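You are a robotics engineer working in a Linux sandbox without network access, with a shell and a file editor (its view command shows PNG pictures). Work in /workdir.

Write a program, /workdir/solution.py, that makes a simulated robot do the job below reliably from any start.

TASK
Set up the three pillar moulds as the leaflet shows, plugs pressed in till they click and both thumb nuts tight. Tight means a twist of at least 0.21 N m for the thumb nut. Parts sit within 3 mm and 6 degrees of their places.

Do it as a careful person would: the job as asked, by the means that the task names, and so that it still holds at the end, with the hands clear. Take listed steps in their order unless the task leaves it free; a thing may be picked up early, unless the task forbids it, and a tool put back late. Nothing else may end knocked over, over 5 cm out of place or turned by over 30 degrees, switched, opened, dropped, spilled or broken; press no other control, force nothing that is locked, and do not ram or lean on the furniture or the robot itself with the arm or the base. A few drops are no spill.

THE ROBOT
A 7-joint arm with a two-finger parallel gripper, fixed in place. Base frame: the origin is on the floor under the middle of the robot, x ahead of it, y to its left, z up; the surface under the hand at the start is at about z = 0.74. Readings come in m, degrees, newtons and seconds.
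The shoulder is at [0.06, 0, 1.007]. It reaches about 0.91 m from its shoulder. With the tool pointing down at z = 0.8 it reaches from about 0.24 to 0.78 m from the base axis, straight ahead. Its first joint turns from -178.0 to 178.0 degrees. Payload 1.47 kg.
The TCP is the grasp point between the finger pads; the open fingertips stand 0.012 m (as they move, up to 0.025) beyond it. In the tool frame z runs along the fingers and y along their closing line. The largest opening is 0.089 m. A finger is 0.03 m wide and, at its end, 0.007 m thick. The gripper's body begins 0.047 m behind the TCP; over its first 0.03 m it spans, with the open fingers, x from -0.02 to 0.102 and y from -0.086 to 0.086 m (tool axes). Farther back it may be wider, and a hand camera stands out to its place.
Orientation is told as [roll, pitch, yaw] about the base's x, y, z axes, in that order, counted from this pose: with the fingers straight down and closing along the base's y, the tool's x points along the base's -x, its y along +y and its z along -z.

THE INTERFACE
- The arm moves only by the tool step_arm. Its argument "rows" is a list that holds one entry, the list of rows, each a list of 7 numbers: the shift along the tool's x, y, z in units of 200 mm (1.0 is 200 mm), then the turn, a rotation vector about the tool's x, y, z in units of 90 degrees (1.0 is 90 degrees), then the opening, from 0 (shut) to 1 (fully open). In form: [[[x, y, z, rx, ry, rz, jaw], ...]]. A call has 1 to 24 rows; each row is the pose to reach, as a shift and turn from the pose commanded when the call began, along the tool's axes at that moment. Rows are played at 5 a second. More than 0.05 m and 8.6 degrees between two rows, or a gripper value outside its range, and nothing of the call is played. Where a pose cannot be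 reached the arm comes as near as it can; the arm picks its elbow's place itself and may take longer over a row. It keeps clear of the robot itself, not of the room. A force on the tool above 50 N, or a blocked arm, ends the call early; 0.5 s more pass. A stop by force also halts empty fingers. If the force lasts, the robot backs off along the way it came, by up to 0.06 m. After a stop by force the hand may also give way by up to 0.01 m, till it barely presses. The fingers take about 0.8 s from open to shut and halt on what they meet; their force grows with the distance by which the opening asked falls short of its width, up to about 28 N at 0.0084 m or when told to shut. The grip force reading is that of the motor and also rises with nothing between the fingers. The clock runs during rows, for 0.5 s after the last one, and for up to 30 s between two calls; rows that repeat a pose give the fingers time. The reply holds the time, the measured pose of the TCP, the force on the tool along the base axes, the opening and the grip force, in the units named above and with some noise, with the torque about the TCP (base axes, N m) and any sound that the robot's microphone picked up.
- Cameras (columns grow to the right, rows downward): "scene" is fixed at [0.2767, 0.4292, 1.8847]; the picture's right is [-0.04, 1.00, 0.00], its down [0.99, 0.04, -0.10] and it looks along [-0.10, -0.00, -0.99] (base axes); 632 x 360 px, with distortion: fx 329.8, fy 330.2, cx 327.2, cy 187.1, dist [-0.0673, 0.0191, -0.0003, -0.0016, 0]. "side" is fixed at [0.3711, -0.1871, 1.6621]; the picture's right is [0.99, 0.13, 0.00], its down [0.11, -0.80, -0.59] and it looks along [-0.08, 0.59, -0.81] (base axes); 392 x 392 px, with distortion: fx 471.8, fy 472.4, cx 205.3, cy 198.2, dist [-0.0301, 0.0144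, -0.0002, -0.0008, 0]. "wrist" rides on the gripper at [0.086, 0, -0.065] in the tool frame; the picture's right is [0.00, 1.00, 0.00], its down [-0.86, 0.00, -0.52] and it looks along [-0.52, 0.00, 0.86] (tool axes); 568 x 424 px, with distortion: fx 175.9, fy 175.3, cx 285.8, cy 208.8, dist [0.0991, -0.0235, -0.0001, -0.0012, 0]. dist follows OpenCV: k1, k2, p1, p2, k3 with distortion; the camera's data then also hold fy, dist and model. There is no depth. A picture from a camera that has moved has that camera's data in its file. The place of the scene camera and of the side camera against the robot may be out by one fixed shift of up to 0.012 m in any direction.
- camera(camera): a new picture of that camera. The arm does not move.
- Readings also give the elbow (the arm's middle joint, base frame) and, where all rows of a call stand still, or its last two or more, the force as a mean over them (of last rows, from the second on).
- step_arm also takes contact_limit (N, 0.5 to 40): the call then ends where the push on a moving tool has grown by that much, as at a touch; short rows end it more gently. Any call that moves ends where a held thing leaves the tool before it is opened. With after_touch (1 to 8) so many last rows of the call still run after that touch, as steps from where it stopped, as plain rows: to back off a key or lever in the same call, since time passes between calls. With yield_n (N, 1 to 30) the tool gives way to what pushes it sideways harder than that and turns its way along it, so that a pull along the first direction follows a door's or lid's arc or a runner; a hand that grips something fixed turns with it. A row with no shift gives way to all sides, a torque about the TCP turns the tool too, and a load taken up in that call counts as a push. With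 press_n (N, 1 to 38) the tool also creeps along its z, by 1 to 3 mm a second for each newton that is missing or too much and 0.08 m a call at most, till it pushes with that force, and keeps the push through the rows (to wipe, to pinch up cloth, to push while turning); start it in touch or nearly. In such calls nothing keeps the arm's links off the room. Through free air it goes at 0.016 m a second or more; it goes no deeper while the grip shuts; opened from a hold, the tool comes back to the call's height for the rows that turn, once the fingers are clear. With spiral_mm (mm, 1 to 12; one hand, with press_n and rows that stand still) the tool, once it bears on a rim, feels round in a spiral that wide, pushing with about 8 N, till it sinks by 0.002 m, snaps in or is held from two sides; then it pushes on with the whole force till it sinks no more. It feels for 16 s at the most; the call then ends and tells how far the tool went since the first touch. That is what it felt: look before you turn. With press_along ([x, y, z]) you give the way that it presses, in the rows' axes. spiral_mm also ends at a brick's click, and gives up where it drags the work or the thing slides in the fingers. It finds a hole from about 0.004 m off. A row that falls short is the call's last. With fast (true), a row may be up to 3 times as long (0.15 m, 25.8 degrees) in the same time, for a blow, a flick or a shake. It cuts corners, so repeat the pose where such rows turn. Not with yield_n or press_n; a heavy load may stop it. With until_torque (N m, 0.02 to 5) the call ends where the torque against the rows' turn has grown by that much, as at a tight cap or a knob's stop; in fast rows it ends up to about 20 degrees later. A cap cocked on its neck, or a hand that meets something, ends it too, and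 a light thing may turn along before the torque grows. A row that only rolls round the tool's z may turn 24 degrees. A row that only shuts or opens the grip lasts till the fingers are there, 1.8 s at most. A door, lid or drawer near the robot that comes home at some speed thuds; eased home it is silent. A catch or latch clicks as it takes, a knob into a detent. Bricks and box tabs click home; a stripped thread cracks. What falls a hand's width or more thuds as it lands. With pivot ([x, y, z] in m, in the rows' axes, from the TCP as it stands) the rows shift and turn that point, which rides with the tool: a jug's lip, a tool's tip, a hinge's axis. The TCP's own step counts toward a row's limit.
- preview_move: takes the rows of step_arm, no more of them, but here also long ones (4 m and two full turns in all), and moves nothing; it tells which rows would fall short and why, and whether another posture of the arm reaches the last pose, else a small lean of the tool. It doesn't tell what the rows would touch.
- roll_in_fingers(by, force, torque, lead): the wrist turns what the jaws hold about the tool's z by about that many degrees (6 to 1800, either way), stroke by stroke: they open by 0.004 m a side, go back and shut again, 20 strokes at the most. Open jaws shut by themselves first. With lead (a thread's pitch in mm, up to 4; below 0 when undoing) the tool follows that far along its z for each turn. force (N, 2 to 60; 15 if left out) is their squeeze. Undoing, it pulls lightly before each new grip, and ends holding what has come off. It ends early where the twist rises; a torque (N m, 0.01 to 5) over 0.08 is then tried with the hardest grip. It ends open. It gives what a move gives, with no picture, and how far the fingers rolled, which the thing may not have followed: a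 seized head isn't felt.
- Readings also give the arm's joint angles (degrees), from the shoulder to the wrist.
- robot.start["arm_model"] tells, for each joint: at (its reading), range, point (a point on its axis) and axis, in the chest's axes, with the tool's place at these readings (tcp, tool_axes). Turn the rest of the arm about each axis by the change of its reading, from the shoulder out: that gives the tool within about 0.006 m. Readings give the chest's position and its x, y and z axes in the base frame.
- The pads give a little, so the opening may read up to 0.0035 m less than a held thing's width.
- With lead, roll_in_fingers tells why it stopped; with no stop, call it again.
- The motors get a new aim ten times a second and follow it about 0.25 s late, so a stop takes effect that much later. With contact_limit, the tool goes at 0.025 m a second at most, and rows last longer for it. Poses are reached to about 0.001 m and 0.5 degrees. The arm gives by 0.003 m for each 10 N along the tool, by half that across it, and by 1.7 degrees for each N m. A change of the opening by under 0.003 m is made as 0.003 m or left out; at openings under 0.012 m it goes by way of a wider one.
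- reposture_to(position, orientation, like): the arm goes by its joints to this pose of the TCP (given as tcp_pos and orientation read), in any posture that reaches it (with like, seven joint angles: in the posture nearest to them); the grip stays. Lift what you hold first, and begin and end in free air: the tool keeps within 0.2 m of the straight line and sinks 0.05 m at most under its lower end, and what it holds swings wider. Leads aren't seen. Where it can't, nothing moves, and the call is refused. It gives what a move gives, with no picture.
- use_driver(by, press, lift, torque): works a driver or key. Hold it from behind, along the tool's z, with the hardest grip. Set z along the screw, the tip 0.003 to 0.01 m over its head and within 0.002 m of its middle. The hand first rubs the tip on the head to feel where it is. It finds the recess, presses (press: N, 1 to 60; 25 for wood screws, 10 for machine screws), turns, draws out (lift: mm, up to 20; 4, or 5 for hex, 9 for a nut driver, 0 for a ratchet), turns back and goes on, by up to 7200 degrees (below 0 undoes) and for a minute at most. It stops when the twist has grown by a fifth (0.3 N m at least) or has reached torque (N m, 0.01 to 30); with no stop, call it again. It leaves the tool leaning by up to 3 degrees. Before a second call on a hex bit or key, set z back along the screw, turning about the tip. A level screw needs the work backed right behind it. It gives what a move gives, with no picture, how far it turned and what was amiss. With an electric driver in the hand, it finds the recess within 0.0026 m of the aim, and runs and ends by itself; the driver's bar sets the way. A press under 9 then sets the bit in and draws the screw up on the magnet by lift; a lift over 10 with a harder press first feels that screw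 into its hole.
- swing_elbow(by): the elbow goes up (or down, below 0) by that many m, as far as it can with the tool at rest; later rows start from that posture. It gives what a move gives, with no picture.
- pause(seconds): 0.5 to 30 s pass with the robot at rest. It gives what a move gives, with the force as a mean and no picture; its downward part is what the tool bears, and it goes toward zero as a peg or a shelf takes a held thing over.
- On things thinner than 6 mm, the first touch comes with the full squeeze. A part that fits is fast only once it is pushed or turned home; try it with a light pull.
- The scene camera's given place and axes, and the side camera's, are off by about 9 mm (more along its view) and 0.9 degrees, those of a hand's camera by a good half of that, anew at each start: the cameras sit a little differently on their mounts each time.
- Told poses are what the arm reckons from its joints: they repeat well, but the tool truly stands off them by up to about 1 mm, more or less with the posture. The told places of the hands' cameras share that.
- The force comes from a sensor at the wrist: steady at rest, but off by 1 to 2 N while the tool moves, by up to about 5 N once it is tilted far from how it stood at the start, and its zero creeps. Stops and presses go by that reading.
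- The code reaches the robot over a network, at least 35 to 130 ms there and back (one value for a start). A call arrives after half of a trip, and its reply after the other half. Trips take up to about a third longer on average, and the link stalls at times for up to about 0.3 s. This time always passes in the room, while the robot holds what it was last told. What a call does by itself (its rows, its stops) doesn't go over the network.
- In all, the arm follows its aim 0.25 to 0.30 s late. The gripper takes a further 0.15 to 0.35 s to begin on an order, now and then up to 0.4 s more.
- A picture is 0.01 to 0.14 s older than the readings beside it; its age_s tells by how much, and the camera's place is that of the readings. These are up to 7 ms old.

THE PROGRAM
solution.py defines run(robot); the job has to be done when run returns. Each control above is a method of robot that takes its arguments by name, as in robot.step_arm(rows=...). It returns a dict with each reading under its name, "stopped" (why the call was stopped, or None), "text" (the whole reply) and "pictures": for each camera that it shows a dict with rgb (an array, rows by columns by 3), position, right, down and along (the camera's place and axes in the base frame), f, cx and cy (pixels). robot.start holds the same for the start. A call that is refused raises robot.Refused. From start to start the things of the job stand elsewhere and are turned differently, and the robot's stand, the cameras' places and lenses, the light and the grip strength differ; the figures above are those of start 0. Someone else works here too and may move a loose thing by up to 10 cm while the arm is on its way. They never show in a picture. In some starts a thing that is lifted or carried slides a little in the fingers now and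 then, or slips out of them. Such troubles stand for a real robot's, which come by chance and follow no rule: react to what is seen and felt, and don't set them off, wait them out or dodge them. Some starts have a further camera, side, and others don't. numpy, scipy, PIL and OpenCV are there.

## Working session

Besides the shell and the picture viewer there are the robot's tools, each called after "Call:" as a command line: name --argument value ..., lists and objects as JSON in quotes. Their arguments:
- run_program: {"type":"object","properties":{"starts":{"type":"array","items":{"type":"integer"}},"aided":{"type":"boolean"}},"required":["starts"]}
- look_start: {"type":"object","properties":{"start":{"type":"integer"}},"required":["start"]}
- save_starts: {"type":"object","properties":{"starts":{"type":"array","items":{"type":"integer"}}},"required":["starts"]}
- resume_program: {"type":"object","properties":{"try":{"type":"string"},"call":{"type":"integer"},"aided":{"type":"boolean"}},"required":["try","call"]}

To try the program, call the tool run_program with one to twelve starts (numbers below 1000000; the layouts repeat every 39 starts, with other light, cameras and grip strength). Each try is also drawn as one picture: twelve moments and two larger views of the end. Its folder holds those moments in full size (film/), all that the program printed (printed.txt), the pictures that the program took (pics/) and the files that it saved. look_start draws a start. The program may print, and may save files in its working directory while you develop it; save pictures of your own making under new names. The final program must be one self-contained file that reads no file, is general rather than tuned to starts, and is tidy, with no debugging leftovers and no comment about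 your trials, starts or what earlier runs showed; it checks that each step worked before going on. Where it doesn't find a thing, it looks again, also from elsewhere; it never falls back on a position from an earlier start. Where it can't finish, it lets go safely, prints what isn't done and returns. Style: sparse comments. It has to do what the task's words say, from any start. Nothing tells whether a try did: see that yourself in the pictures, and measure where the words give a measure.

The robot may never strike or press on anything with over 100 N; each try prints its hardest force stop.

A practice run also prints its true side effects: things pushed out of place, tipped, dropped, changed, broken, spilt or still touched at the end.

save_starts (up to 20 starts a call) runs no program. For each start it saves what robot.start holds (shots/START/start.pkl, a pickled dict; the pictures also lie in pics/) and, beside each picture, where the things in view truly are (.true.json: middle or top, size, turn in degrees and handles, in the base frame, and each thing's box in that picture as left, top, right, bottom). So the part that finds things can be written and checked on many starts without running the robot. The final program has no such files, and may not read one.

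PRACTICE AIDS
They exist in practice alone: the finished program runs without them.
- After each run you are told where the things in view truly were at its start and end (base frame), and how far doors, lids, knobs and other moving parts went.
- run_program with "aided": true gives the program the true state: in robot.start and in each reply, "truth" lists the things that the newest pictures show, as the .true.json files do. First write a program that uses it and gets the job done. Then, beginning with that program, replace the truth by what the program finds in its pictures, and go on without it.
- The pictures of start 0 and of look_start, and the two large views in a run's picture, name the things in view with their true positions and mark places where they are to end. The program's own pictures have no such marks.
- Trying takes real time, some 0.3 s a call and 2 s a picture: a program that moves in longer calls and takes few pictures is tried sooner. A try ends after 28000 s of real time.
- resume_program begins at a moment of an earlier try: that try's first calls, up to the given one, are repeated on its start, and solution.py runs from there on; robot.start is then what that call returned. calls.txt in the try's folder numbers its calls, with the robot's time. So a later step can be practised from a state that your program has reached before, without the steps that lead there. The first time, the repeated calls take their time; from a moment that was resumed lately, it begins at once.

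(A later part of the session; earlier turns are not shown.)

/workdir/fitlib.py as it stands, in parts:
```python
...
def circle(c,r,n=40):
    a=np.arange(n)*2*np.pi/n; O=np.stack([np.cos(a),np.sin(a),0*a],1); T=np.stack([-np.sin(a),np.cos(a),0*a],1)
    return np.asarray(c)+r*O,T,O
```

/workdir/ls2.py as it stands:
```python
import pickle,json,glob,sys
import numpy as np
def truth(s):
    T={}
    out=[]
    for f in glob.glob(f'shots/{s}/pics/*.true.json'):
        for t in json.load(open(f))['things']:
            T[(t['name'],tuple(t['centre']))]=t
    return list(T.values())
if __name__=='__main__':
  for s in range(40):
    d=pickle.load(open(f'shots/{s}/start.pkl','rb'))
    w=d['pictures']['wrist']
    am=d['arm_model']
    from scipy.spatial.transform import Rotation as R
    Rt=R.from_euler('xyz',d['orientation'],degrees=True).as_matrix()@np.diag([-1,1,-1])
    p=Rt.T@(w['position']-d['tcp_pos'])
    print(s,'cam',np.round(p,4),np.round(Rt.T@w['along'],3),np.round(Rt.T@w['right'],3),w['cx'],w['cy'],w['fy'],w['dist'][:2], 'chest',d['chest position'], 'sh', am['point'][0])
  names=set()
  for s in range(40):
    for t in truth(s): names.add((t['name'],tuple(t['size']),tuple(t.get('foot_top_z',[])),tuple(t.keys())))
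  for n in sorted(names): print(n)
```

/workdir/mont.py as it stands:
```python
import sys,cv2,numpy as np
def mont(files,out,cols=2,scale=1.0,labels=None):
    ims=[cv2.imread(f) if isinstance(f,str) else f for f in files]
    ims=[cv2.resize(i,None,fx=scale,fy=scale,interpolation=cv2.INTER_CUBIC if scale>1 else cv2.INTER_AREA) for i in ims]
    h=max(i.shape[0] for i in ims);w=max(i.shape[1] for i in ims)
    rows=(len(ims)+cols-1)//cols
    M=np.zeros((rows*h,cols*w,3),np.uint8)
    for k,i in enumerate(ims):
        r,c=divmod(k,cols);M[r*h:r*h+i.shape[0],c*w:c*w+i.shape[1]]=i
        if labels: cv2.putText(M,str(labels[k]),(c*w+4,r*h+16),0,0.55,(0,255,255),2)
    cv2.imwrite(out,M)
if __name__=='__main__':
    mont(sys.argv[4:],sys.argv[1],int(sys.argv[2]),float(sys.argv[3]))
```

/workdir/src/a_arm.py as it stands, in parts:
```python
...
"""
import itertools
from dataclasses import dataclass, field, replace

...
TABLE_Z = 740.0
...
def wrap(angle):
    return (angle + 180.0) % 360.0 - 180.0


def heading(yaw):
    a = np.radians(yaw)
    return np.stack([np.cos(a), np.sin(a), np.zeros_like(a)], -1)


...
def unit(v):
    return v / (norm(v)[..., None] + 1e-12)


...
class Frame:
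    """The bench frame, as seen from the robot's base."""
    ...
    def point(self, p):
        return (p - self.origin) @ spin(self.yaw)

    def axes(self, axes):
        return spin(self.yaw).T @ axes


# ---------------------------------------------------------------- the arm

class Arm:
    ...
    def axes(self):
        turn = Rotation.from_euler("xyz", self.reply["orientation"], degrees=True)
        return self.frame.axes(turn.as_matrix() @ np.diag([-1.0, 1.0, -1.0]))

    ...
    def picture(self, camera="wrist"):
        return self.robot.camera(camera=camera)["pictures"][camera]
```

Call:
run_program --starts '[0,17,19,22,35,36]'

```text
start 0: the program ran to its end; ended at 30 s after 26 calls; force stops 0; side effects: none; picture: runs/011_start0/film.png
truly, at the start (base frame, m): slim mould tube middle [0.183, 0.386, 0.78], turned -164.0 degrees; wick pin middle [0.454, 0.32, 0.806], turned 136.0 degrees; medium mould tube middle [0.14, 0.613, 0.78], turned -107.0 degrees; wick pin middle [0.483, 0.292, 0.806], turned 136.0 degrees; wide mould tube middle [0.049, 0.812, 0.78], turned 61.0 degrees; wick pin middle [0.512, 0.265, 0.806], turned 136.0 degrees; wick bar middle [0.413, 0.237, 0.747], turned -29.0 degrees; mould plug middle [0.283, 0.499, 0.752], turned -29.0 degrees; mould plug middle [-0.003, 0.754, 0.752], turned 158.0 degrees; mould plug middle [0.059, 0.702, 0.752], turned -157.0 degrees; thumb nut middle [0.548, 0.367, 0.747], turned 99.0 degrees; thumb nut middle [0.609, 0.257, 0.747], turned -175.0 degrees; mould leaflet middle [0.354, 0.558, 0.89], turned -46.0 degrees
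truly, at the end (base frame, m): slim mould tube middle [0.183, 0.386, 0.78], turned -164.0 degrees; wick pin middle [0.454, 0.32, 0.806], turned 136.0 degrees; medium mould tube middle [0.14, 0.613, 0.78], turned -107.0 degrees; wick pin middle [0.483, 0.292, 0.806], turned 136.0 degrees; wide mould tube middle [0.049, 0.812, 0.78], turned 61.0 degrees; wick pin middle [0.512, 0.265, 0.806], turned 136.0 degrees; wick bar middle [0.413, 0.237, 0.747], turned -29.0 degrees; mould plug middle [0.283, 0.499, 0.752], turned -29.0 degrees; mould plug middle [-0.003, 0.754, 0.752], turned 158.0 degrees; mould plug middle [0.059, 0.702, 0.752], turned -157.0 degrees; thumb nut middle [0.548, 0.367, 0.747], turned 99.0 degrees; thumb nut middle [0.609, 0.257, 0.747], turned -175.0 degrees; pin block middle [0.483, 0.294, 0.76], turned -44.0 degrees; corner post middle [0.605, -0.11, 0.81], turned -45.0 degrees; corner post middle [0.64, -0.145, 0.81], turned -45.0 degrees; corner post middle [0.675, -0.18, 0.81], turned -45.0 degrees
t 29.3 e 19.30359649658203

start 17: the program ran to its end; ended at 29 s after 26 calls; force stops 0; side effects: none; picture: runs/011_start17/film.png
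truly, at the start (base frame, m): slim mould tube middle [0.641, 0.008, 0.78], turned 164.0 degrees; wick pin middle [0.626, -0.347, 0.806], turned 95.0 degrees; medium mould tube middle [0.649, 0.28, 0.78], turned -49.0 degrees; wick pin middle [0.629, -0.386, 0.806], turned 95.0 degrees; wide mould tube middle [0.603, 0.196, 0.78], turned 21.0 degrees; wick pin middle [0.633, -0.426, 0.806], turned 95.0 degrees; wick bar middle [0.525, -0.48, 0.747], turned -99.0 degrees; mould plug middle [0.531, 0.067, 0.752], turned -134.0 degrees; mould plug middle [0.518, 0.212, 0.752], turned -105.0 degrees; mould plug middle [0.714, 0.139, 0.752], turned 78.0 degrees; thumb nut middle [0.726, -0.424, 0.747], turned 107.0 degrees; thumb nut middle [0.705, -0.555, 0.747], turned -149.0 degrees
truly, at the end (base frame, m): slim mould tube middle [0.641, 0.008, 0.78], turned 164.0 degrees; wick pin middle [0.626, -0.347, 0.806], turned 95.0 degrees; medium mould tube middle [0.649, 0.28, 0.78], turned -49.0 degrees; wick pin middle [0.629, -0.386, 0.806], turned 95.0 degrees; wide mould tube middle [0.603, 0.196, 0.78], turned 21.0 degrees; wick pin middle [0.633, -0.426, 0.806], turned 95.0 degrees; wick bar middle [0.525, -0.48, 0.747], turned -99.0 degrees; mould plug middle [0.531, 0.067, 0.752], turned -134.0 degrees; mould plug middle [0.518, 0.212, 0.752], turned -105.0 degrees; mould plug middle [0.714, 0.139, 0.752], turned 78.0 degrees; thumb nut middle [0.726, -0.424, 0.747], turned 107.0 degrees; thumb nut middle [0.705, -0.555, 0.747], turned -149.0 degrees; pin block middle [0.63, -0.386, 0.76], turned -85.0 degrees; corner post middle [0.45, -0.805, 0.81], turned -90.0 degrees; corner post middle [0.45, -0.855, 0.81], turned -90.0 degrees; top frame middle [0.325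, -0.775, 0.746], turned -87.0 degrees
t 28.7 e 20.00006866455078

start 19: the program ran to its end; ended at 30 s after 26 calls; force stops 0; side effects: none; picture: runs/011_start19/film.png
truly, at the start (base frame, m): slim mould tube middle [0.134, 0.423, 0.78], turned 61.0 degrees; wick pin middle [0.461, 0.255, 0.806], turned 138.0 degrees; medium mould tube middle [0.065, 0.662, 0.78], turned 26.0 degrees; wick pin middle [0.49, 0.228, 0.806], turned 138.0 degrees; wide mould tube middle [0.132, 0.58, 0.78], turned 153.0 degrees; wick pin middle [0.52, 0.201, 0.806], turned 138.0 degrees; wick bar middle [0.495, 0.094, 0.747], turned -45.0 degrees; mould plug middle [0.007, 0.595, 0.752], turned -129.0 degrees; mould plug middle [-0.035, 0.678, 0.752], turned -90.0 degrees; mould plug middle [0.25, 0.34, 0.752], turned -138.0 degrees; thumb nut middle [0.579, 0.263, 0.747], turned 178.0 degrees; thumb nut middle [0.346, 0.194, 0.747], turned 5.0 degrees; mould leaflet middle [0.351, 0.524, 0.89], turned -51.0 degrees; pin block middle [0.491, 0.229, 0.76], turned -42.0 degrees
truly, at the end (base frame, m): slim mould tube middle [0.134, 0.423, 0.78], turned 61.0 degrees; wick pin middle [0.461, 0.255, 0.806], turned 138.0 degrees; medium mould tube middle [0.065, 0.662, 0.78], turned 26.0 degrees; wick pin middle [0.49, 0.228, 0.806], turned 138.0 degrees; wide mould tube middle [0.132, 0.58, 0.78], turned 153.0 degrees; wick pin middle [0.52, 0.201, 0.806], turned 138.0 degrees; wick bar middle [0.495, 0.094, 0.747], turned -45.0 degrees; mould plug middle [0.007, 0.595, 0.752], turned -129.0 degrees; mould plug middle [-0.035, 0.678, 0.752], turned -90.0 degrees; mould plug middle [0.25, 0.34, 0.752], turned -138.0 degrees; thumb nut middle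 [0.579, 0.263, 0.747], turned 178.0 degrees; thumb nut middle [0.346, 0.194, 0.747], turned 5.0 degrees; pin block middle [0.491, 0.229, 0.76], turned -42.0 degrees; corner post middle [0.675, -0.18, 0.81], turned -45.0 degrees; corner post middle [0.711, -0.216, 0.81], turned -45.0 degrees; top frame middle [0.566, -0.247, 0.746], turned -42.0 degrees
t 29.4 e 18.509780883789062

start 22: the program ran to its end; ended at 31 s after 30 calls; force stops 0; side effects: none; picture: runs/011_start22/film.png
truly, at the start (base frame, m): slim mould tube middle [0.322, 0.513, 0.78], turned 71.0 degrees; wick pin middle [0.545, 0.222, 0.806], turned 153.0 degrees; medium mould tube middle [0.307, 0.359, 0.78], turned 8.0 degrees; wick pin middle [0.58, 0.203, 0.806], turned 153.0 degrees; wide mould tube middle [0.182, 0.746, 0.78], turned -43.0 degrees; wick pin middle [0.616, 0.185, 0.806], turned 153.0 degrees; wick bar middle [0.531, 0.115, 0.747], turned -48.0 degrees; mould plug middle [0.182, 0.502, 0.752], turned -97.0 degrees; mould plug middle [0.039, 0.708, 0.752], turned 11.0 degrees; mould plug middle [0.139, 0.601, 0.752], turned 118.0 degrees; thumb nut middle [0.471, 0.245, 0.747], turned -157.0 degrees; thumb nut middle [0.722, 0.227, 0.747], turned 98.0 degrees; mould leaflet middle [0.448, 0.525, 0.89], turned -44.0 degrees
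truly, at the end (base frame, m): slim mould tube middle [0.322, 0.513, 0.78], turned 71.0 degrees; wick pin middle [0.545, 0.222, 0.806], turned 153.0 degrees; medium mould tube middle [0.307, 0.359, 0.78], turned 8.0 degrees; wick pin middle [0.58, 0.203, 0.806], turned 153.0 degrees; wide mould tube middle [0.182, 0.746, 0.78], turned -43.0 degrees; wick pin middle [0.616, 0.185, 0.806], turned 153.0 degrees; wick bar middle [0.531, 0.115, 0.747], turned -48.0 degrees; mould plug middle [0.182, 0.502, 0.752], turned -97.0 degrees; mould plug middle [0.039, 0.708, 0.752], turned 11.0 degrees; mould plug middle [0.139, 0.601, 0.752], turned 118.0 degrees; thumb nut middle [0.471, 0.245, 0.747], turned -157.0 degrees; thumb nut middle [0.722, 0.227, 0.747], turned 98.0 degrees; pin block middle [0.58, 0.204, 0.76], turned -27.0 degrees; corner post middle [0.711, -0.145, 0.81], turned -45.0 degrees; corner post middle [0.746, -0.18, 0.81], turned -45.0 degrees; top frame middle [0.601, -0.212, 0.746], turned -42.0 degrees
t 31.1 e 20.518028259277344

start 35: the program ran to its end; ended at 32 s after 26 calls; force stops 0; side effects: none; picture: runs/011_start35/film.png
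truly, at the start (base frame, m): slim mould tube middle [0.539, 0.496, 0.78], turned 144.0 degrees; wick pin middle [0.632, -0.085, 0.806], turned 81.0 degrees; medium mould tube middle [0.567, 0.319, 0.78], turned 73.0 degrees; wick pin middle [0.625, -0.124, 0.806], turned 81.0 degrees; wide mould tube middle [0.582, 0.421, 0.78], turned -79.0 degrees; wick pin middle [0.618, -0.164, 0.806], turned 81.0 degrees; wick bar middle [0.514, -0.216, 0.747], turned 84.0 degrees; mould plug middle [0.756, 0.463, 0.752], turned 85.0 degrees; mould plug middle [0.648, 0.162, 0.752], turned -1.0 degrees; mould plug middle [0.682, 0.525, 0.752], turned -85.0 degrees; thumb nut middle [0.76, -0.163, 0.747], turned 179.0 degrees; thumb nut middle [0.682, -0.284, 0.747], turned 41.0 degrees
truly, at the end (base frame, m): slim mould tube middle [0.539, 0.496, 0.78], turned 144.0 degrees; wick pin middle [0.632, -0.085, 0.806], turned 81.0 degrees; medium mould tube middle [0.567, 0.319, 0.78], turned 73.0 degrees; wick pin middle [0.625, -0.124, 0.806], turned 81.0 degrees; wide mould tube middle [0.582, 0.421, 0.78], turned -79.0 degrees; wick pin middle [0.618, -0.164, 0.806], turned 81.0 degrees; wick bar middle [0.514, -0.216, 0.747], turned 84.0 degrees; mould plug middle [0.756, 0.463, 0.752], turned 85.0 degrees; mould plug middle [0.648, 0.162, 0.752], turned -1.0 degrees; mould plug middle [0.682, 0.525, 0.752], turned -85.0 degrees; thumb nut middle [0.76, -0.163, 0.747], turned 179.0 degrees; thumb nut middle [0.682, -0.284, 0.747], turned 41.0 degrees; pin block middle [0.626, -0.124, 0.76], turned -99.0 degrees; corner post middle [0.45, -0.555, 0.81], turned -90.0 degrees; corner post middle [0.45, -0.605, 0.81], turned -90.0 degrees; top frame middle [0.325, -0.525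, 0.746], turned -87.0 degrees
t 31.2 e 32.00006866455078

start 36: the program ran to its end; ended at 30 s after 26 calls; force stops 0; side effects: none; picture: runs/011_start36/film.png
truly, at the start (base frame, m): slim mould tube middle [0.326, 0.37, 0.78], turned -119.0 degrees; wick pin middle [0.476, 0.18, 0.806], turned 146.0 degrees; medium mould tube middle [0.151, 0.383, 0.78], turned -130.0 degrees; wick pin middle [0.51, 0.158, 0.806], turned 146.0 degrees; wide mould tube middle [-0.087, 0.626, 0.78], turned -51.0 degrees; wick pin middle [0.543, 0.136, 0.806], turned 146.0 degrees; wick bar middle [0.435, 0.077, 0.747], turned -39.0 degrees; mould plug middle [-0.012, 0.53, 0.752], turned 64.0 degrees; mould plug middle [0.056, 0.573, 0.752], turned 162.0 degrees; mould plug middle [0.092, 0.465, 0.752], turned 133.0 degrees; thumb nut middle [0.574, 0.036, 0.747], turned 165.0 degrees; thumb nut middle [0.563, 0.219, 0.747], turned -142.0 degrees; mould leaflet middle [0.388, 0.43, 0.89], turned -45.0 degrees; pin block middle [0.509, 0.159, 0.76], turned -34.0 degrees
truly, at the end (base frame, m): slim mould tube middle [0.326, 0.37, 0.78], turned -119.0 degrees; wick pin middle [0.476, 0.18, 0.806], turned 146.0 degrees; medium mould tube middle [0.151, 0.383, 0.78], turned -130.0 degrees; wick pin middle [0.51, 0.158, 0.806], turned 146.0 degrees; wide mould tube middle [-0.087, 0.626, 0.78], turned -51.0 degrees; wick pin middle [0.543, 0.136, 0.806], turned 146.0 degrees; wick bar middle [0.435, 0.077, 0.747], turned -39.0 degrees; mould plug middle [-0.012, 0.53, 0.752], turned 64.0 degrees; mould plug middle [0.056, 0.573, 0.752], turned 162.0 degrees; mould plug middle [0.092, 0.465, 0.752], turned 133.0 degrees; thumb nut middle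 [0.574, 0.036, 0.747], turned 165.0 degrees; thumb nut middle [0.563, 0.219, 0.747], turned -142.0 degrees; pin block middle [0.509, 0.159, 0.76], turned -34.0 degrees; corner post middle [0.64, -0.216, 0.81], turned -45.0 degrees; corner post middle [0.675, -0.251, 0.81], turned -45.0 degrees; top frame middle [0.53, -0.283, 0.746], turned -42.0 degrees
t 30.0 e 21.038856506347656
```

```bash
ls /workdir/runs
```

```text
003_start9
004_start9
005_start9
006_start9
007_start9
008_start9
009_start9
010_start9
011_start0
011_start17
011_start19
011_start22
011_start35
011_start36
```

```bash
cd /workdir && python3 -c "
import pickle
from mont import mont
o,y,L=pickle.load(open('runs/011_start35/log.pkl','rb'))
L=[l for l in L if l[0]!='start']
for l in L: print(l[0],l[3]['joint angles'],l[3]['elbow'],l[2]['age_s'])
mont([c['rgb'][...,::-1].copy() for t,k,c,r in L],'v/a.png',4,0.8,[l[0] for l in L])
"
```

```text
base [70.4, 10.2, -68.0, 104.7, 10.0, 71.9, -90.3] [0.13, 0.0511, 1.2919] 0.127
base [66.4, 16.6, -66.3, 114.9, 17.7, 59.4, -98.4] [0.1461, 0.076, 1.2819] 0.107
base [88.6, 29.4, -85.8, 117.1, 33.0, 64.5, -12.0] [0.1159, 0.146, 1.26] 0.12
base [84.7, 51.0, -88.3, 105.6, 52.0, 79.1, 73.5] [0.133, 0.2228, 1.19] 0.107
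base [84.2, 44.9, -94.7, 98.3, 44.6, 87.3, 74.9] [0.133, 0.1981, 1.2169] 0.104
survey [89.5, 40.1, -55.7, 88.7, 50.6, 40.0, -28.7] [0.105, 0.2111, 1.2119] 0.136
survey [101.2, 27.5, -72.4, 108.9, 42.2, 41.7, -28.2] [0.0801, 0.156, 1.259] 0.115
survey [117.4, 23.4, -98.6, 122.1, 35.8, 43.9, -24.6] [0.0561, 0.1209, 1.279] 0.118
survey [115.9, 26.3, -112.4, 126.9, 35.1, 49.3, -25.3] [0.0549, 0.122, 1.2791] 0.111
survey [106.1, 24.4, -117.3, 128.7, 31.8, 47.9, -23.4] [0.077, 0.108, 1.2839] 0.104
survey [87.9, 14.7, -111.6, 125.0, 21.2, 42.0, -14.8] [0.1111, 0.054, 1.2951] 0.117
survey [81.9, -13.6, -112.1, 115.8, -21.5, 36.2, 14.5] [0.0961, -0.094, 1.287] 0.13
```

View /workdir/v/a.png

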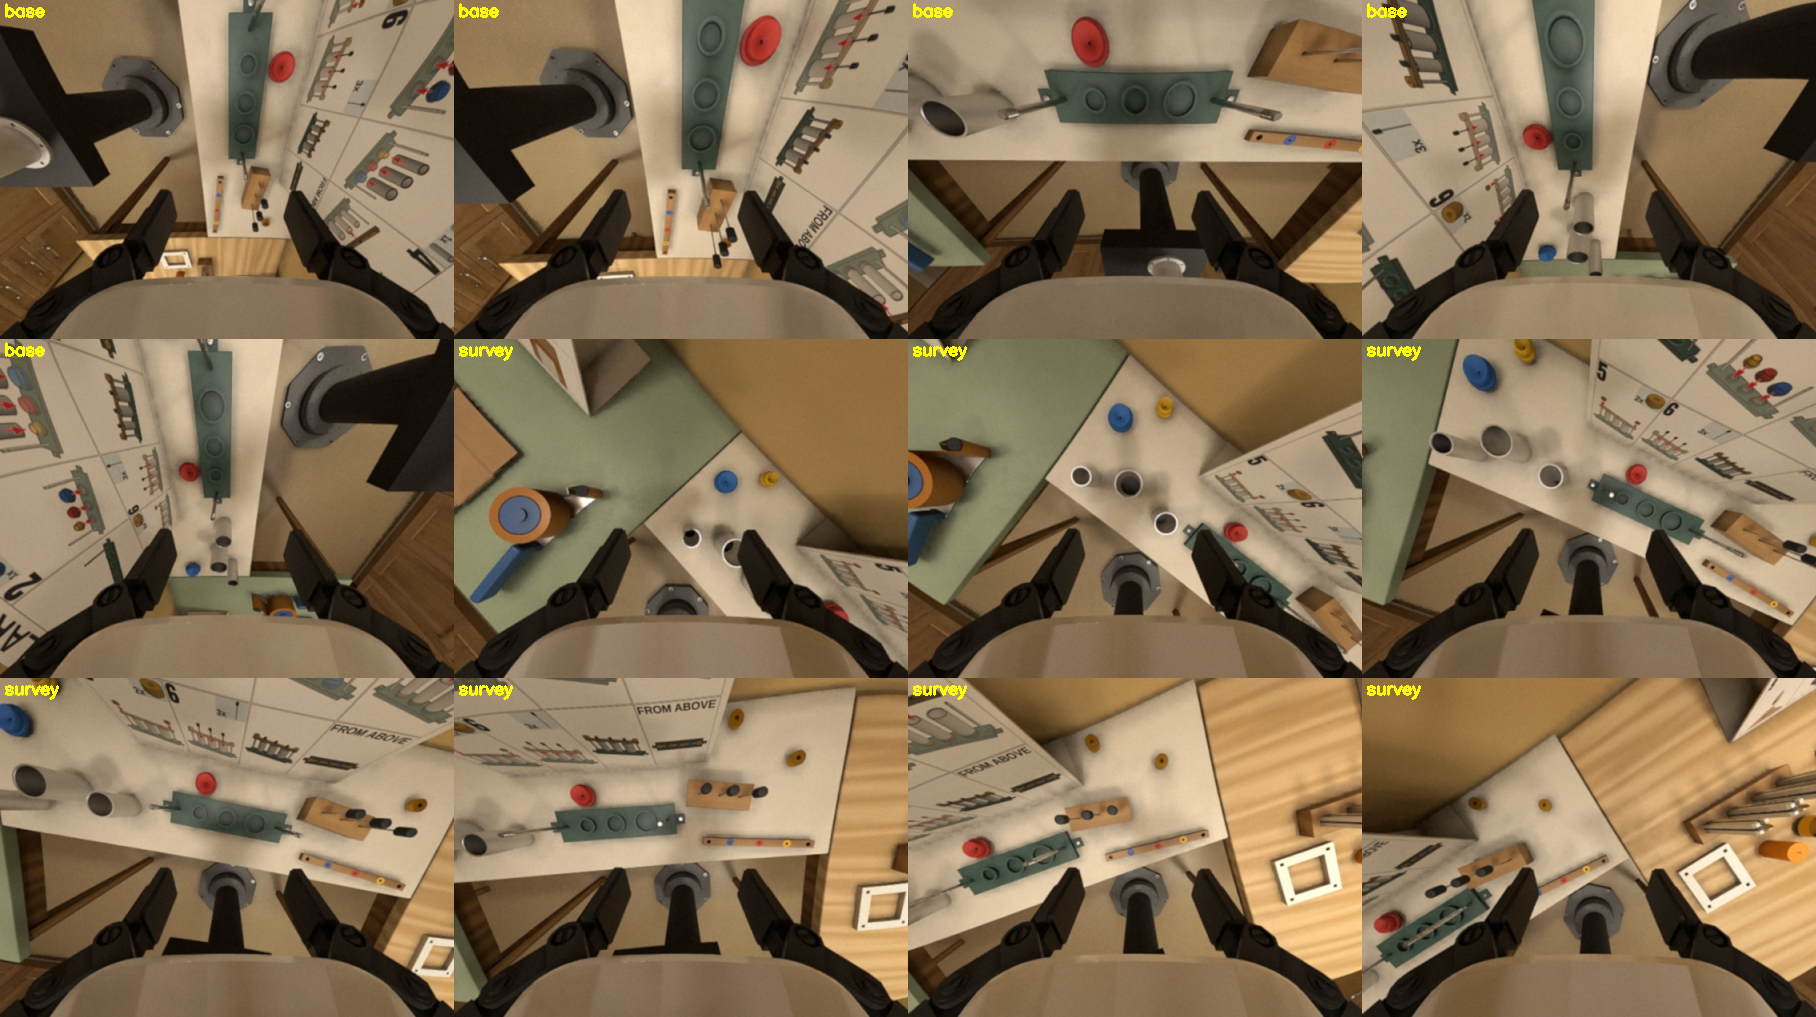

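```bash
cd /workdir && cat > src/b_view.py <<'EOF'

# ---------------------------------------------------------------- pictures

class View:
    """A picture and the place of its camera in the bench frame."""

    def __init__(self, picture):
        self.lens = picture
        self.image = cv2.GaussianBlur(picture["rgb"].astype(np.float32), (0, 0), 0.6)
        self.told_position = np.array(picture["position"]) * 1000
        u, _, vt = np.linalg.svd(np.stack([picture["right"], picture["down"], picture["along"]], 1))
        self.told_axes = u @ vt
        self.free = np.ones(self.image.shape[:2], np.float32)

    def locate(self, frame, mount=np.zeros(6)):
        """mount: how the camera sits off its told place, in mm and mrad."""
        self.position = frame.point(self.told_position + self.told_axes @ mount[:3])
        self.axes = frame.axes(self.told_axes @ Rotation.from_rotvec(mount[3:] / 1000).as_matrix())
        return self

    def project(self, points):
        local = (points - self.position) @ self.axes
        depth = np.maximum(local[..., 2], 1.0)
        x, y = local[..., 0] / depth, local[..., 1] / depth
        k1, k2, p1, p2, k3 = self.lens["dist"]
        r2 = np.minimum(x * x + y * y, 4.5)
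        gain = 1 + r2 * (k1 + r2 * (k2 + r2 * k3))
        column = x * gain + 2 * p1 * x * y + p2 * (r2 + 2 * x * x)
        row = y * gain + p1 * (r2 + 2 * y * y) + 2 * p2 * x * y
        return np.stack([self.lens["f"] * column + self.lens["cx"],
                         self.lens["fy"] * row + self.lens["cy"]], -1)

    def sample(self, pixels, image=None):
        image = self.image if image is None else image
        grid = np.clip(pixels, -99, 9999).astype(np.float32)
        grid = grid.reshape(len(grid), -1, 2)
        values = cv2.remap(image, grid[..., 0], grid[..., 1], cv2.INTER_LINEAR)
        return values.reshape(pixels.shape[:-1] + image.shape[2:])

    def sees(self, points):
        return self.sample(self.project(points), self.free) > 0.99


def plane_grid(xs, ys, z):
    x, y = np.meshgrid(xs, ys)
    return np.stack([x, y, np.full(x.shape, z)], -1).astype(float)


def find_edges(view, points, along, outward, reach, contrast):
    """The strongest edge across each point of an outline: pixels, normals, strengths."""
    pixels = view.project(points)
    tangent = unit(view.project(points + 0.1 * along) - pixels)
    normal = tangent[:, ::-1] * [1, -1]
    normal *= np.sign(((view.project(points + 0.1 * outward) - pixels) * normal).sum(1))[:, None]
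    steps = np.arange(-reach - 1, reach + 1.01, 0.25)
    rays = pixels[:, None] + steps[:, None] * normal[:, None]
    profile = sum(view.sample(rays + side * tangent[:, None]) for side in (-1, 0, 1)) / 3
    score, steps = contrast(profile[:, :-6], profile[:, 6:]), steps[3:-3]
    best = score.argmax(1)
    inner = np.clip(best, 1, len(steps) - 2)
    before, peak, after = (score[np.arange(len(points)), inner + k] for k in (-1, 0, 1))
    offset = steps[inner] + 0.125 * np.clip((before - after) / (before - 2 * peak + after - 1e-9), -2, 2)
    usable = (best == inner) & (view.sample(rays, view.free).min(1) > 0.99)
    return pixels + offset[:, None] * normal, normal, peak * usable


def fit_outline(views, start, outline, reaches, prior=None, place=None):
    """Fits parameters so that outline(parameters, view) lies on edges in all the views.

    outline gives points, their tangents, outward directions, a contrast function and which
    points count. Returns the parameters and the share of the outline that found an edge.
    """
    def relocate(values):
        if place:
            for view in views:
                place(values, view)

    values = np.array(start, float)
    for reach in reaches:
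        relocate(values)
        found, wanted, anchor = [], 0, values.copy()
        for view in views:
            points, along, outward, contrast, counts = outline(values, view, anchor)
            pixels, normal, strength = find_edges(view, points, along, outward, reach, contrast)
            good = counts & (strength > 1)
            found.append((pixels[good], normal[good], good))
            wanted += (counts & view.sees(points)).sum()

        def misfit(trial):
            relocate(trial)
            return np.concatenate([
                ((view.project(outline(trial, view, anchor)[0][good]) - pixels) * normal).sum(1)
                for view, (pixels, normal, good) in zip(views, found)])

        stiffness = 1e-3 if prior is None else np.asarray(prior)
        scale = max(0.3, reach / 6)
        for _ in range(4):
            error = misfit(values)
            slope = np.stack([(misfit(values + step) - error) / 0.05
                              for step in 0.05 * np.eye(len(values))], 1)
            weight = 1 / (1 + (error / scale) ** 2)
            hold = stiffness ** 2 * np.ones(len(values))
            values = values - np.linalg.solve(
                slope.T @ (slope * weight[:, None]) + np.diag(hold),
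                slope.T @ (error * weight) + hold * (values - start))
    return values, (abs(misfit(values)) < 0.8).sum() / max(wanted, 1)


def brighter_outside(inside, outside):
    return (outside - inside).mean(-1) / 4


# ---------------------------------------------------------------- the base and the camera's mount

BASE_HALF = (130.0, 35.0)
BASE_TOP = 12.0


def spot_base(picture, near=None):
    """The dark green base in one picture: (size error, frame)."""
    view = View(picture).locate(Frame(np.array([0.0, 0.0, TABLE_Z]), 0.0))
    xs, ys = np.arange(-300, 900, 2.0), np.arange(-800, 800, 2.0)
    flat = view.sample(view.project(plane_grid(xs, ys, BASE_TOP)))
    red, green, blue = np.moveaxis(cv2.GaussianBlur(flat, (0, 0), 1), -1, 0)
    mask = ((green > 1.08 * red + 2) & (blue > 0.85 * red) & (green > 0.95 * blue)).astype(np.uint8)
    mask = cv2.morphologyEx(mask, cv2.MORPH_CLOSE, np.ones((7, 7), np.uint8))
    mask = cv2.morphologyEx(mask, cv2.MORPH_OPEN, np.ones((5, 5), np.uint8))
    best = (np.inf, None)
    for contour in cv2.findContours(mask, cv2.RETR_EXTERNAL, cv2.CHAIN_APPROX_NONE)[0]:
        (column, row), (length, width), yaw = cv2.minAreaRect(contour)
        if length < width:
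            length, width, yaw = width, length, yaw + 90
        error = abs(2 * length - 270) + abs(2 * width - 80)
        origin = np.array([xs[0] + 2 * column, ys[0] + 2 * row, TABLE_Z])
        if heading(yaw + 90) @ origin < 0:
            yaw += 180
        if error < best[0]:
            best = (error, Frame(origin, wrap(yaw)))
    return best


def base_outline(view, size):
    parts = []
    for axis, side, count in ((1, 1, 50), (1, -1, 50), (0, 1, 24), (0, -1, 24)):
        spread = np.linspace(-0.96, 0.96, count)
        points, along, outward = np.zeros((3, count, 3))
        points[:, axis] = side * size[axis]
        points[:, 1 - axis] = spread * size[1 - axis]
        points[:, 2] = 0 if view.facing[axis] * side > BASE_HALF[axis] else size[2]
        along[:, 1 - axis], outward[:, axis] = 1, side
        parts.append((points, along, outward, (abs(spread) > 0.45) | (axis == 1)))
    points, along, outward, counts = (np.concatenate(group) for group in zip(*parts))
    return points, along, outward, brighter_outside, counts


def calibrate(views, frame):
    """The base's frame and the hand camera's mount, from views of the base."""
    def framed(values):
        return Frame(frame.origin + [values[6], values[7], 0], frame.yaw + values[8] / 10)

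    def place(values, view):
        view.locate(framed(values), values[:6])

    for view in views:
        view.facing = view.locate(frame).position
    values = np.array([0, 0, 0, 0, 0, 0, 0, 0, 0, *BASE_HALF, BASE_TOP])
    for reaches, give in (((20, 14, 9, 6), 50), ((4, 3, 2), 0.5)):
        values, share = fit_outline(views, values, lambda v, view, _: base_outline(view, v[9:]),
                                    reaches, [0.02] * 9 + [give] * 3, place)
    calibrate.size = values[9:]
    return framed(values), values[:6], share

EOF
cat > dev.py <<'EOF'
import pickle,glob,os,sys,time,re
import numpy as np, cv2
from mont import mont
np.set_printoptions(precision=2,suppress=True,linewidth=170)
def build():
    src=''.join(open(f).read() for f in sorted(glob.glob('/workdir/src/[a-w]_*.py')))
    open('/workdir/sol.py','w').write(src)
build()
import sol as S
from ls2 import truth
def survey(s):
    f=sorted(glob.glob(f'runs/*_start{s}/log.pkl'))[0]
    o,y,L=pickle.load(open(f,'rb'))
    return S.Frame(o,y),L
def draw(v,P,sc=2,col=(0,255,255),im=None,px=False):
    if im is None: im=cv2.resize(v.lens['rgb'][...,::-1],None,fx=sc,fy=sc,interpolation=cv2.INTER_CUBIC)
    for u in (P if px else v.project(P)).reshape(-1,2):
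        if abs(u).max()<2000: cv2.circle(im,(int((u[0]+.5)*sc),int((u[1]+.5)*sc)),1,col,-1)
    return im
EOF
cat > t1.py <<'EOF'
from dev import *
for s in (0,17,19,22,35,36):
    fr,L=survey(s); t=time.time()
    V=[S.View(c) for t_,k,c,r in L if t_ in('base','survey')]
    for sub in (V[:5],V[:5]+V[6:11]):
        f,m,sh=S.calibrate(sub,fr)
        print(s,f.origin,round(f.yaw,2),m,round(sh,2),S.calibrate.size,round(time.time()-t,1))
EOF
python3 t1.py
```

```text
0 [237.15 448.52 740.  ] -45.3 [-0.44  1.7   3.12 -1.37 -4.66 10.34] 0.97 [129.69  35.08  11.93] 0.4
0 [237.01 448.64 740.  ] -45.0 [-0.11  0.53  3.31 -4.5  -3.62  5.21] 0.91 [129.85  35.14  10.78] 1.1
17 [ 585.66 -149.1   740.  ] -89.65 [-5.77 -4.99 -1.53 -0.61 -6.9  -5.65] 0.97 [129.92  35.06  11.64] 0.4
17 [ 585.58 -149.04  740.  ] -89.91 [-5.71 -4.63 -1.79 -0.49 -8.89 -1.29] 0.94 [129.57  35.01  12.48] 1.2
19 [307.77 378.76 740.  ] -44.5 [ 0.8   1.61  4.9   4.51  7.05 -0.4 ] 0.94 [129.63  35.02  11.95] 0.4
19 [307.88 378.64 740.  ] -44.93 [1.44 1.32 4.65 3.55 1.68 5.73] 0.91 [129.96  35.17  11.14] 1.2
22 [343.58 413.85 740.  ] -45.19 [-3.38  0.6  -0.6   3.13  0.28 11.28] 0.95 [129.48  35.04  12.  ] 0.4
22 [343.61 413.92 740.  ] -45.03 [-2.84  0.6  -1.25  2.17 -0.37  7.93] 0.9 [129.64  35.12  12.1 ] 1.2
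35 [586.  100.6 740. ] -90.42 [-4.64  3.68 -3.68 -6.7   3.48  4.08] 0.98 [129.58  35.1   11.59] 0.4
35 [585.99 100.86 740.  ] -89.91 [-3.32  4.76 -4.99 -6.36  3.12 -6.22] 0.94 [129.52  35.06  13.46] 1.2
36 [260.55 355.31 740.  ] -45.86 [ -2.19 -11.62  -1.19  -3.08  -5.58  18.45] 0.66 [129.26  34.97  11.97] 0.4
36 [272.64 343.51 740.  ] -45.04 [-1.91  3.03  9.45 -0.94 -0.45  5.5 ] 0.91 [130.18  35.36   8.44] 1.2
```

```bash
cd /workdir && python3 - <<'EOF'
s=open('src/a_arm.py').read()
s=s.replace("import itertools\n","import functools\nimport itertools\n")
s=s.replace('''# ---------------------------------------------------------------- the arm
''','''# ---------------------------------------------------------------- the hand's shape

CAMERA_IN_TOOL = np.array([86.0, 0.0, -65.0])


def tip_reach(opening):
    """How far the fingertips stand beyond the TCP."""
    return np.sqrt(55.0 ** 2 - (opening / 2 - 9) ** 2) - 29.9


def block_points(near, far, spacing=5.0):
    """Surface points of a block between two rectangles, each (x0, x1, y0, y1, z)."""
    near, far = np.array(near, float), np.array(far, float)
    sizes = (max(near[1] - near[0], far[1] - far[0]), max(near[3] - near[2], far[3] - far[2]),
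             abs(far - near).max())
    a, b, c = np.meshgrid(*(np.linspace(0, 1, int(size / spacing) + 2) for size in sizes))
    shell = (a % 1 == 0) | (b % 1 == 0) | (c % 1 == 0)
    a, b, cut = a[shell], b[shell], near + c[shell][:, None] * (far - near)
    return np.stack([cut[:, 0] + a * (cut[:, 1] - cut[:, 0]),
                     cut[:, 2] + b * (cut[:, 3] - cut[:, 2]), cut[:, 4]], 1)


@functools.lru_cache(None)
def hand_pieces(opening):
    """Convex pieces of the hand, as points in the tool frame."""
    tip, gap = tip_reach(opening), opening / 2
    elbow_y = np.interp(opening, [0, 44, 89], [52, 71, 86])
    elbow_z = np.interp(opening, [0, 44, 89], [-40, -52, -70])
    pad, knuckle = (-15.5, 15.5, gap, gap + 7), (-15.5, 15.5, gap, gap + 13)
    elbow = (-15.5, 15.5, min(gap, 25), elbow_y)
    finger = [block_points((*pad, tip), (*pad, tip - 12)),
              block_points((*knuckle, tip - 12), (*knuckle, tip - 38)),
              block_points((*knuckle, tip - 38), (*elbow, elbow_z + 6)),
              block_points((*elbow, elbow_z + 6), (-15.5, 15.5, 25, 60, -100), 8)]
    return finger + [piece * [1, -1, 1] for piece in finger] + [
        block_points((-23, 23, -51, 51, -47), (-38, 38, -51, 51, -100), 6),
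        block_points((-38, 38, -51, 51, -100), (-40, 40, -56, 51, -175), 10),
        block_points((-40, 40, -40, 40, -175), (-45, 45, -45, 45, -300), 16),
        block_points((-57, -33, -19, 19, -80), (-57, -33, -19, 19, -120), 6),
        block_points((66, 111, -17, 17, -58), (66, 111, -17, 17, -102), 6),
        block_points((55, 95, -12, 12, -90), (30, 60, -12, 12, -130), 8)]


# ---------------------------------------------------------------- the arm
''')
open('src/a_arm.py','w').write(s)
s=open('src/b_view.py').read()
s=s.replace('''    def sees(self''','''    def hide(self, points, margin=3):
        """Marks what lies behind a convex thing as unseen."""
        points = points[(points - self.position) @ self.axes[:, 2] > 12]
        if len(points) > 2:
            hull = cv2.convexHull(np.int32(self.project(points)))
            cv2.fillConvexPoly(self.free, hull, 0)
            cv2.polylines(self.free, [hull], True, 0, 2 * margin)

    def hide_hand(self, tcp, axes, opening, margin=3):
        for piece in hand_pieces(round(opening))[:9]:
            self.hide(tcp + piece @ axes.T, margin)

    def sees(self''')
open('src/b_view.py','w').write(s)
EOF
cat >> dev.py <<'EOF'
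def tool(r,frame):
    a=S.Arm.__new__(S.Arm); a.reply=r; a.frame=frame
    return a.tcp,a.axes,a.width
def load(s):
    fr,L=survey(s)
    L=[l for l in L if l[0] in('base','survey')]
    V=[S.View(c) for t_,k,c,r in L]
    a,b=S.spot_base(L[0][2])[1],S.spot_base(L[4][2])[1]
    fr=S.Frame((a.origin+b.origin)/2,(a.yaw+b.yaw)/2)
    for v,l in zip(V,L): v.locate(fr).hide_hand(*tool(l[3],fr),12)
    f,m,sh=S.calibrate(V,fr)
    for v,l in zip(V,L): v.free[:]=1; v.locate(f,m).hide_hand(*tool(l[3],f))
    return f,m,sh,V,L
EOF
cat > t1.py <<'EOF'
from dev import *
ims=[];O=[]
for s in (0,17,19,22,35,36):
    f,m,sh,V,L=load(s)
    print(s,f.origin,round(f.yaw,2),m,round(sh,2),S.calibrate.size)
    out=[]
    for v in V[:5]+V[6:11]:
        def ol(x,v,_):
            P,*r=S.base_outline(v,(130,35,12)); return (P+[x[0],x[1],0],*r)
        out.append(S.fit_outline([v],[0,0],ol,(3,2))[0])
    print(np.array(out).T)
    im=V[7].lens['rgb'][...,::-1].copy(); im[V[7].free==0]//=2; im[V[7].free==0]+=np.uint8([60,0,0]); ims.append(im)
    G=S.plane_grid(np.arange(-650,650,1.5),np.arange(260,-160,-1.5),0)
    A=np.array([np.where(v.sees(G)[...,None],v.sample(v.project(G)),np.nan) for v in V[5:]])
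    O.append(np.nan_to_num(np.nanmedian(A,0))[...,::-1].astype(np.uint8))
mont(ims[:3],'v/a.png',3,1); a=cv2.imread('v/a.png'); mont(O,'v/b.png',2,1); b=cv2.imread('v/b.png'); cv2.imwrite('v/a.png',np.vstack([a,b[:,:a.shape[1]]]))
EOF
python3 t1.py 2>&1 | grep -v Warn
```

```text
  O.append(np.nan_to_num(np.nanmedian(A,0))[...,::-1].astype(np.uint8))
0 [236.97 448.66 740.  ] -45.01 [-0.06  0.61  3.59 -3.97 -3.87  5.3 ] 0.97 [129.78  35.08  10.75]
[[-0.41 -0.57 -0.34  0.45 -0.68  0.48 -0.18  0.35  1.31 -0.57]
 [-0.15 -0.19  0.18 -0.22 -0.01 -0.08  0.11  0.14  0.5   0.08]]
17 [ 585.57 -149.08  740.  ] -89.88 [-5.8  -4.66 -1.62 -0.54 -8.4  -1.62] 0.96 [129.52  34.98  12.53]
[[ 0.43  0.8  -0.05 -0.14  0.19  0.97 -0.15 -0.15  0.06 -0.84]
 [-0.05  0.06 -0.18  0.05 -0.19  0.09  0.09  0.06 -0.02 -0.22]]
19 [307.93 378.59 740.  ] -44.97 [1.08 1.18 4.23 2.77 2.68 6.81] 0.95 [130.19  35.21  11.05]
[[ 0.07 -0.37 -0.25  0.28  0.12  1.15 -0.22 -0.17  0.97 -0.29]
 [-0.3   0.03  0.14 -0.1  -0.05 -0.41  0.    0.3   0.2   0.2 ]]
22 [343.55 413.94 740.  ] -45.08 [-2.99  1.22 -1.52  3.64 -0.51  9.3 ] 0.92 [129.93  35.32  11.93]
[[ 0.17  0.17  0.07 -0.21 -0.01  1.31 -0.26 -0.05 -0.04 -0.31]
 [-0.12  0.11  0.12  0.03 -0.16  0.49  0.23 -0.06  0.19  0.25]]
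35 [586.03 100.89 740.  ] -89.95 [-3.68  4.   -5.66 -8.9   4.05 -5.26] 0.96 [129.78  35.09  13.25]
[[ 0.15  0.5   0.15 -0.71 -0.11  2.63  0.12 -0.31 -0.79 -1.59]
 [-0.09  0.22 -0.08  0.08  0.18 -0.38  0.15  0.06  0.18  0.01]]
36 [272.64 343.62 740.  ] -45.05 [-1.95  2.15  8.63 -3.34 -0.46  5.73] 0.94 [129.97  34.99   9.27]
[[ 0.57 -2.28 -1.3   1.77  1.35 -0.19 -0.4   1.01  0.42  0.21]
 [-0.61 -0.1  -0.19 -0.33 -0.42  0.23 -0.17 -0.1   0.12 -0.12]]
```

View /workdir/v/a.png

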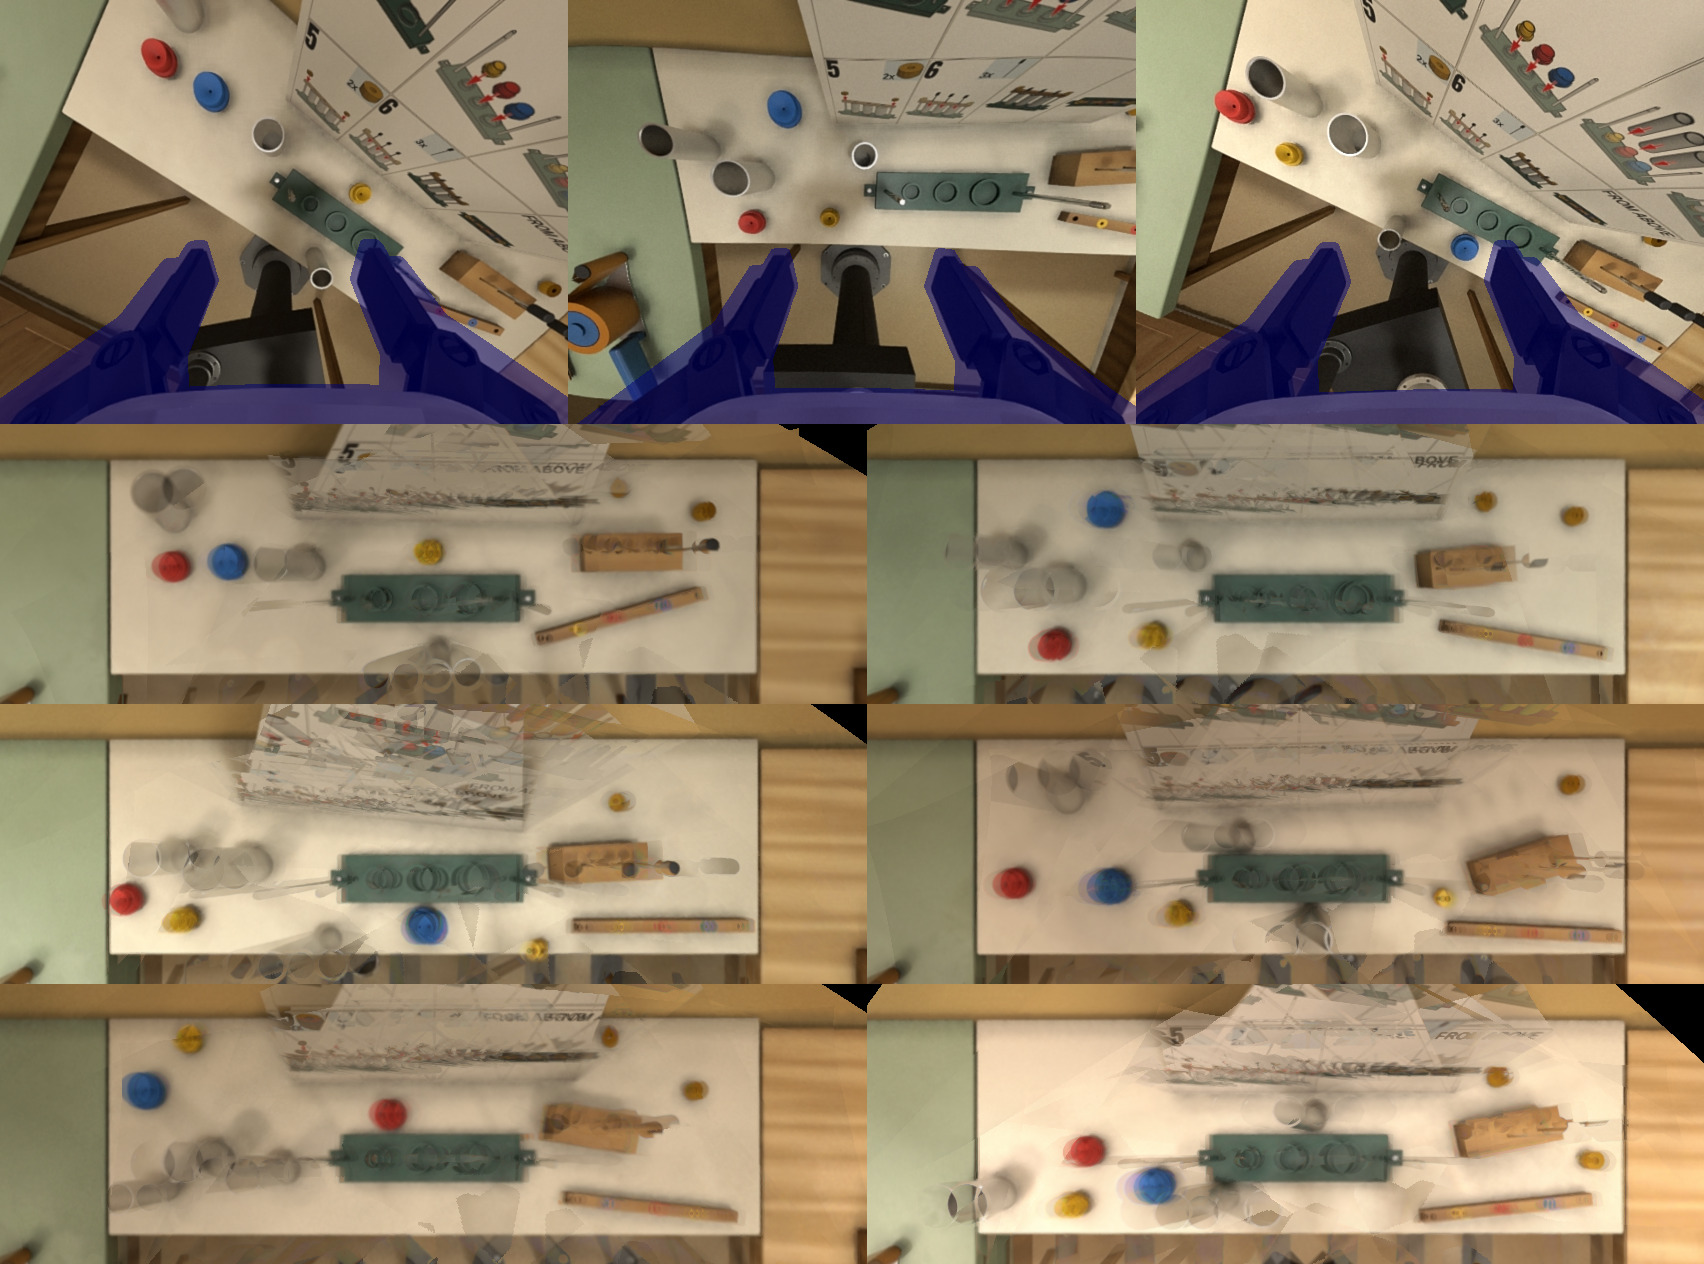

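```bash
cd /workdir && cat > t1.py <<'EOF'
from dev import *
ims=[]
for s in (0,22,35,36):
    f,m,sh,V,L=load(s)
    for v,c in ((V[1],(0,0,12)),(V[2],(-70,0,12)),(V[3],(112,0,110)),(V[3],(-112,0,110)),(V[2],(112,0,110))):
        p=np.clip(v.project(np.array(c,float)),[60,50],[500,370]).astype(int)
        im=cv2.resize(v.lens['rgb'][p[1]-45:p[1]+45,p[0]-56:p[0]+56,::-1],None,fx=3.3,fy=3.3,interpolation=cv2.INTER_CUBIC)
        ims.append(np.clip(im*1.3,0,255).astype(np.uint8))
mont(ims,'v/a.png',5,1)
EOF
python3 t1.py 2>&1 | grep -v Warn
```

```text
(no output)
```

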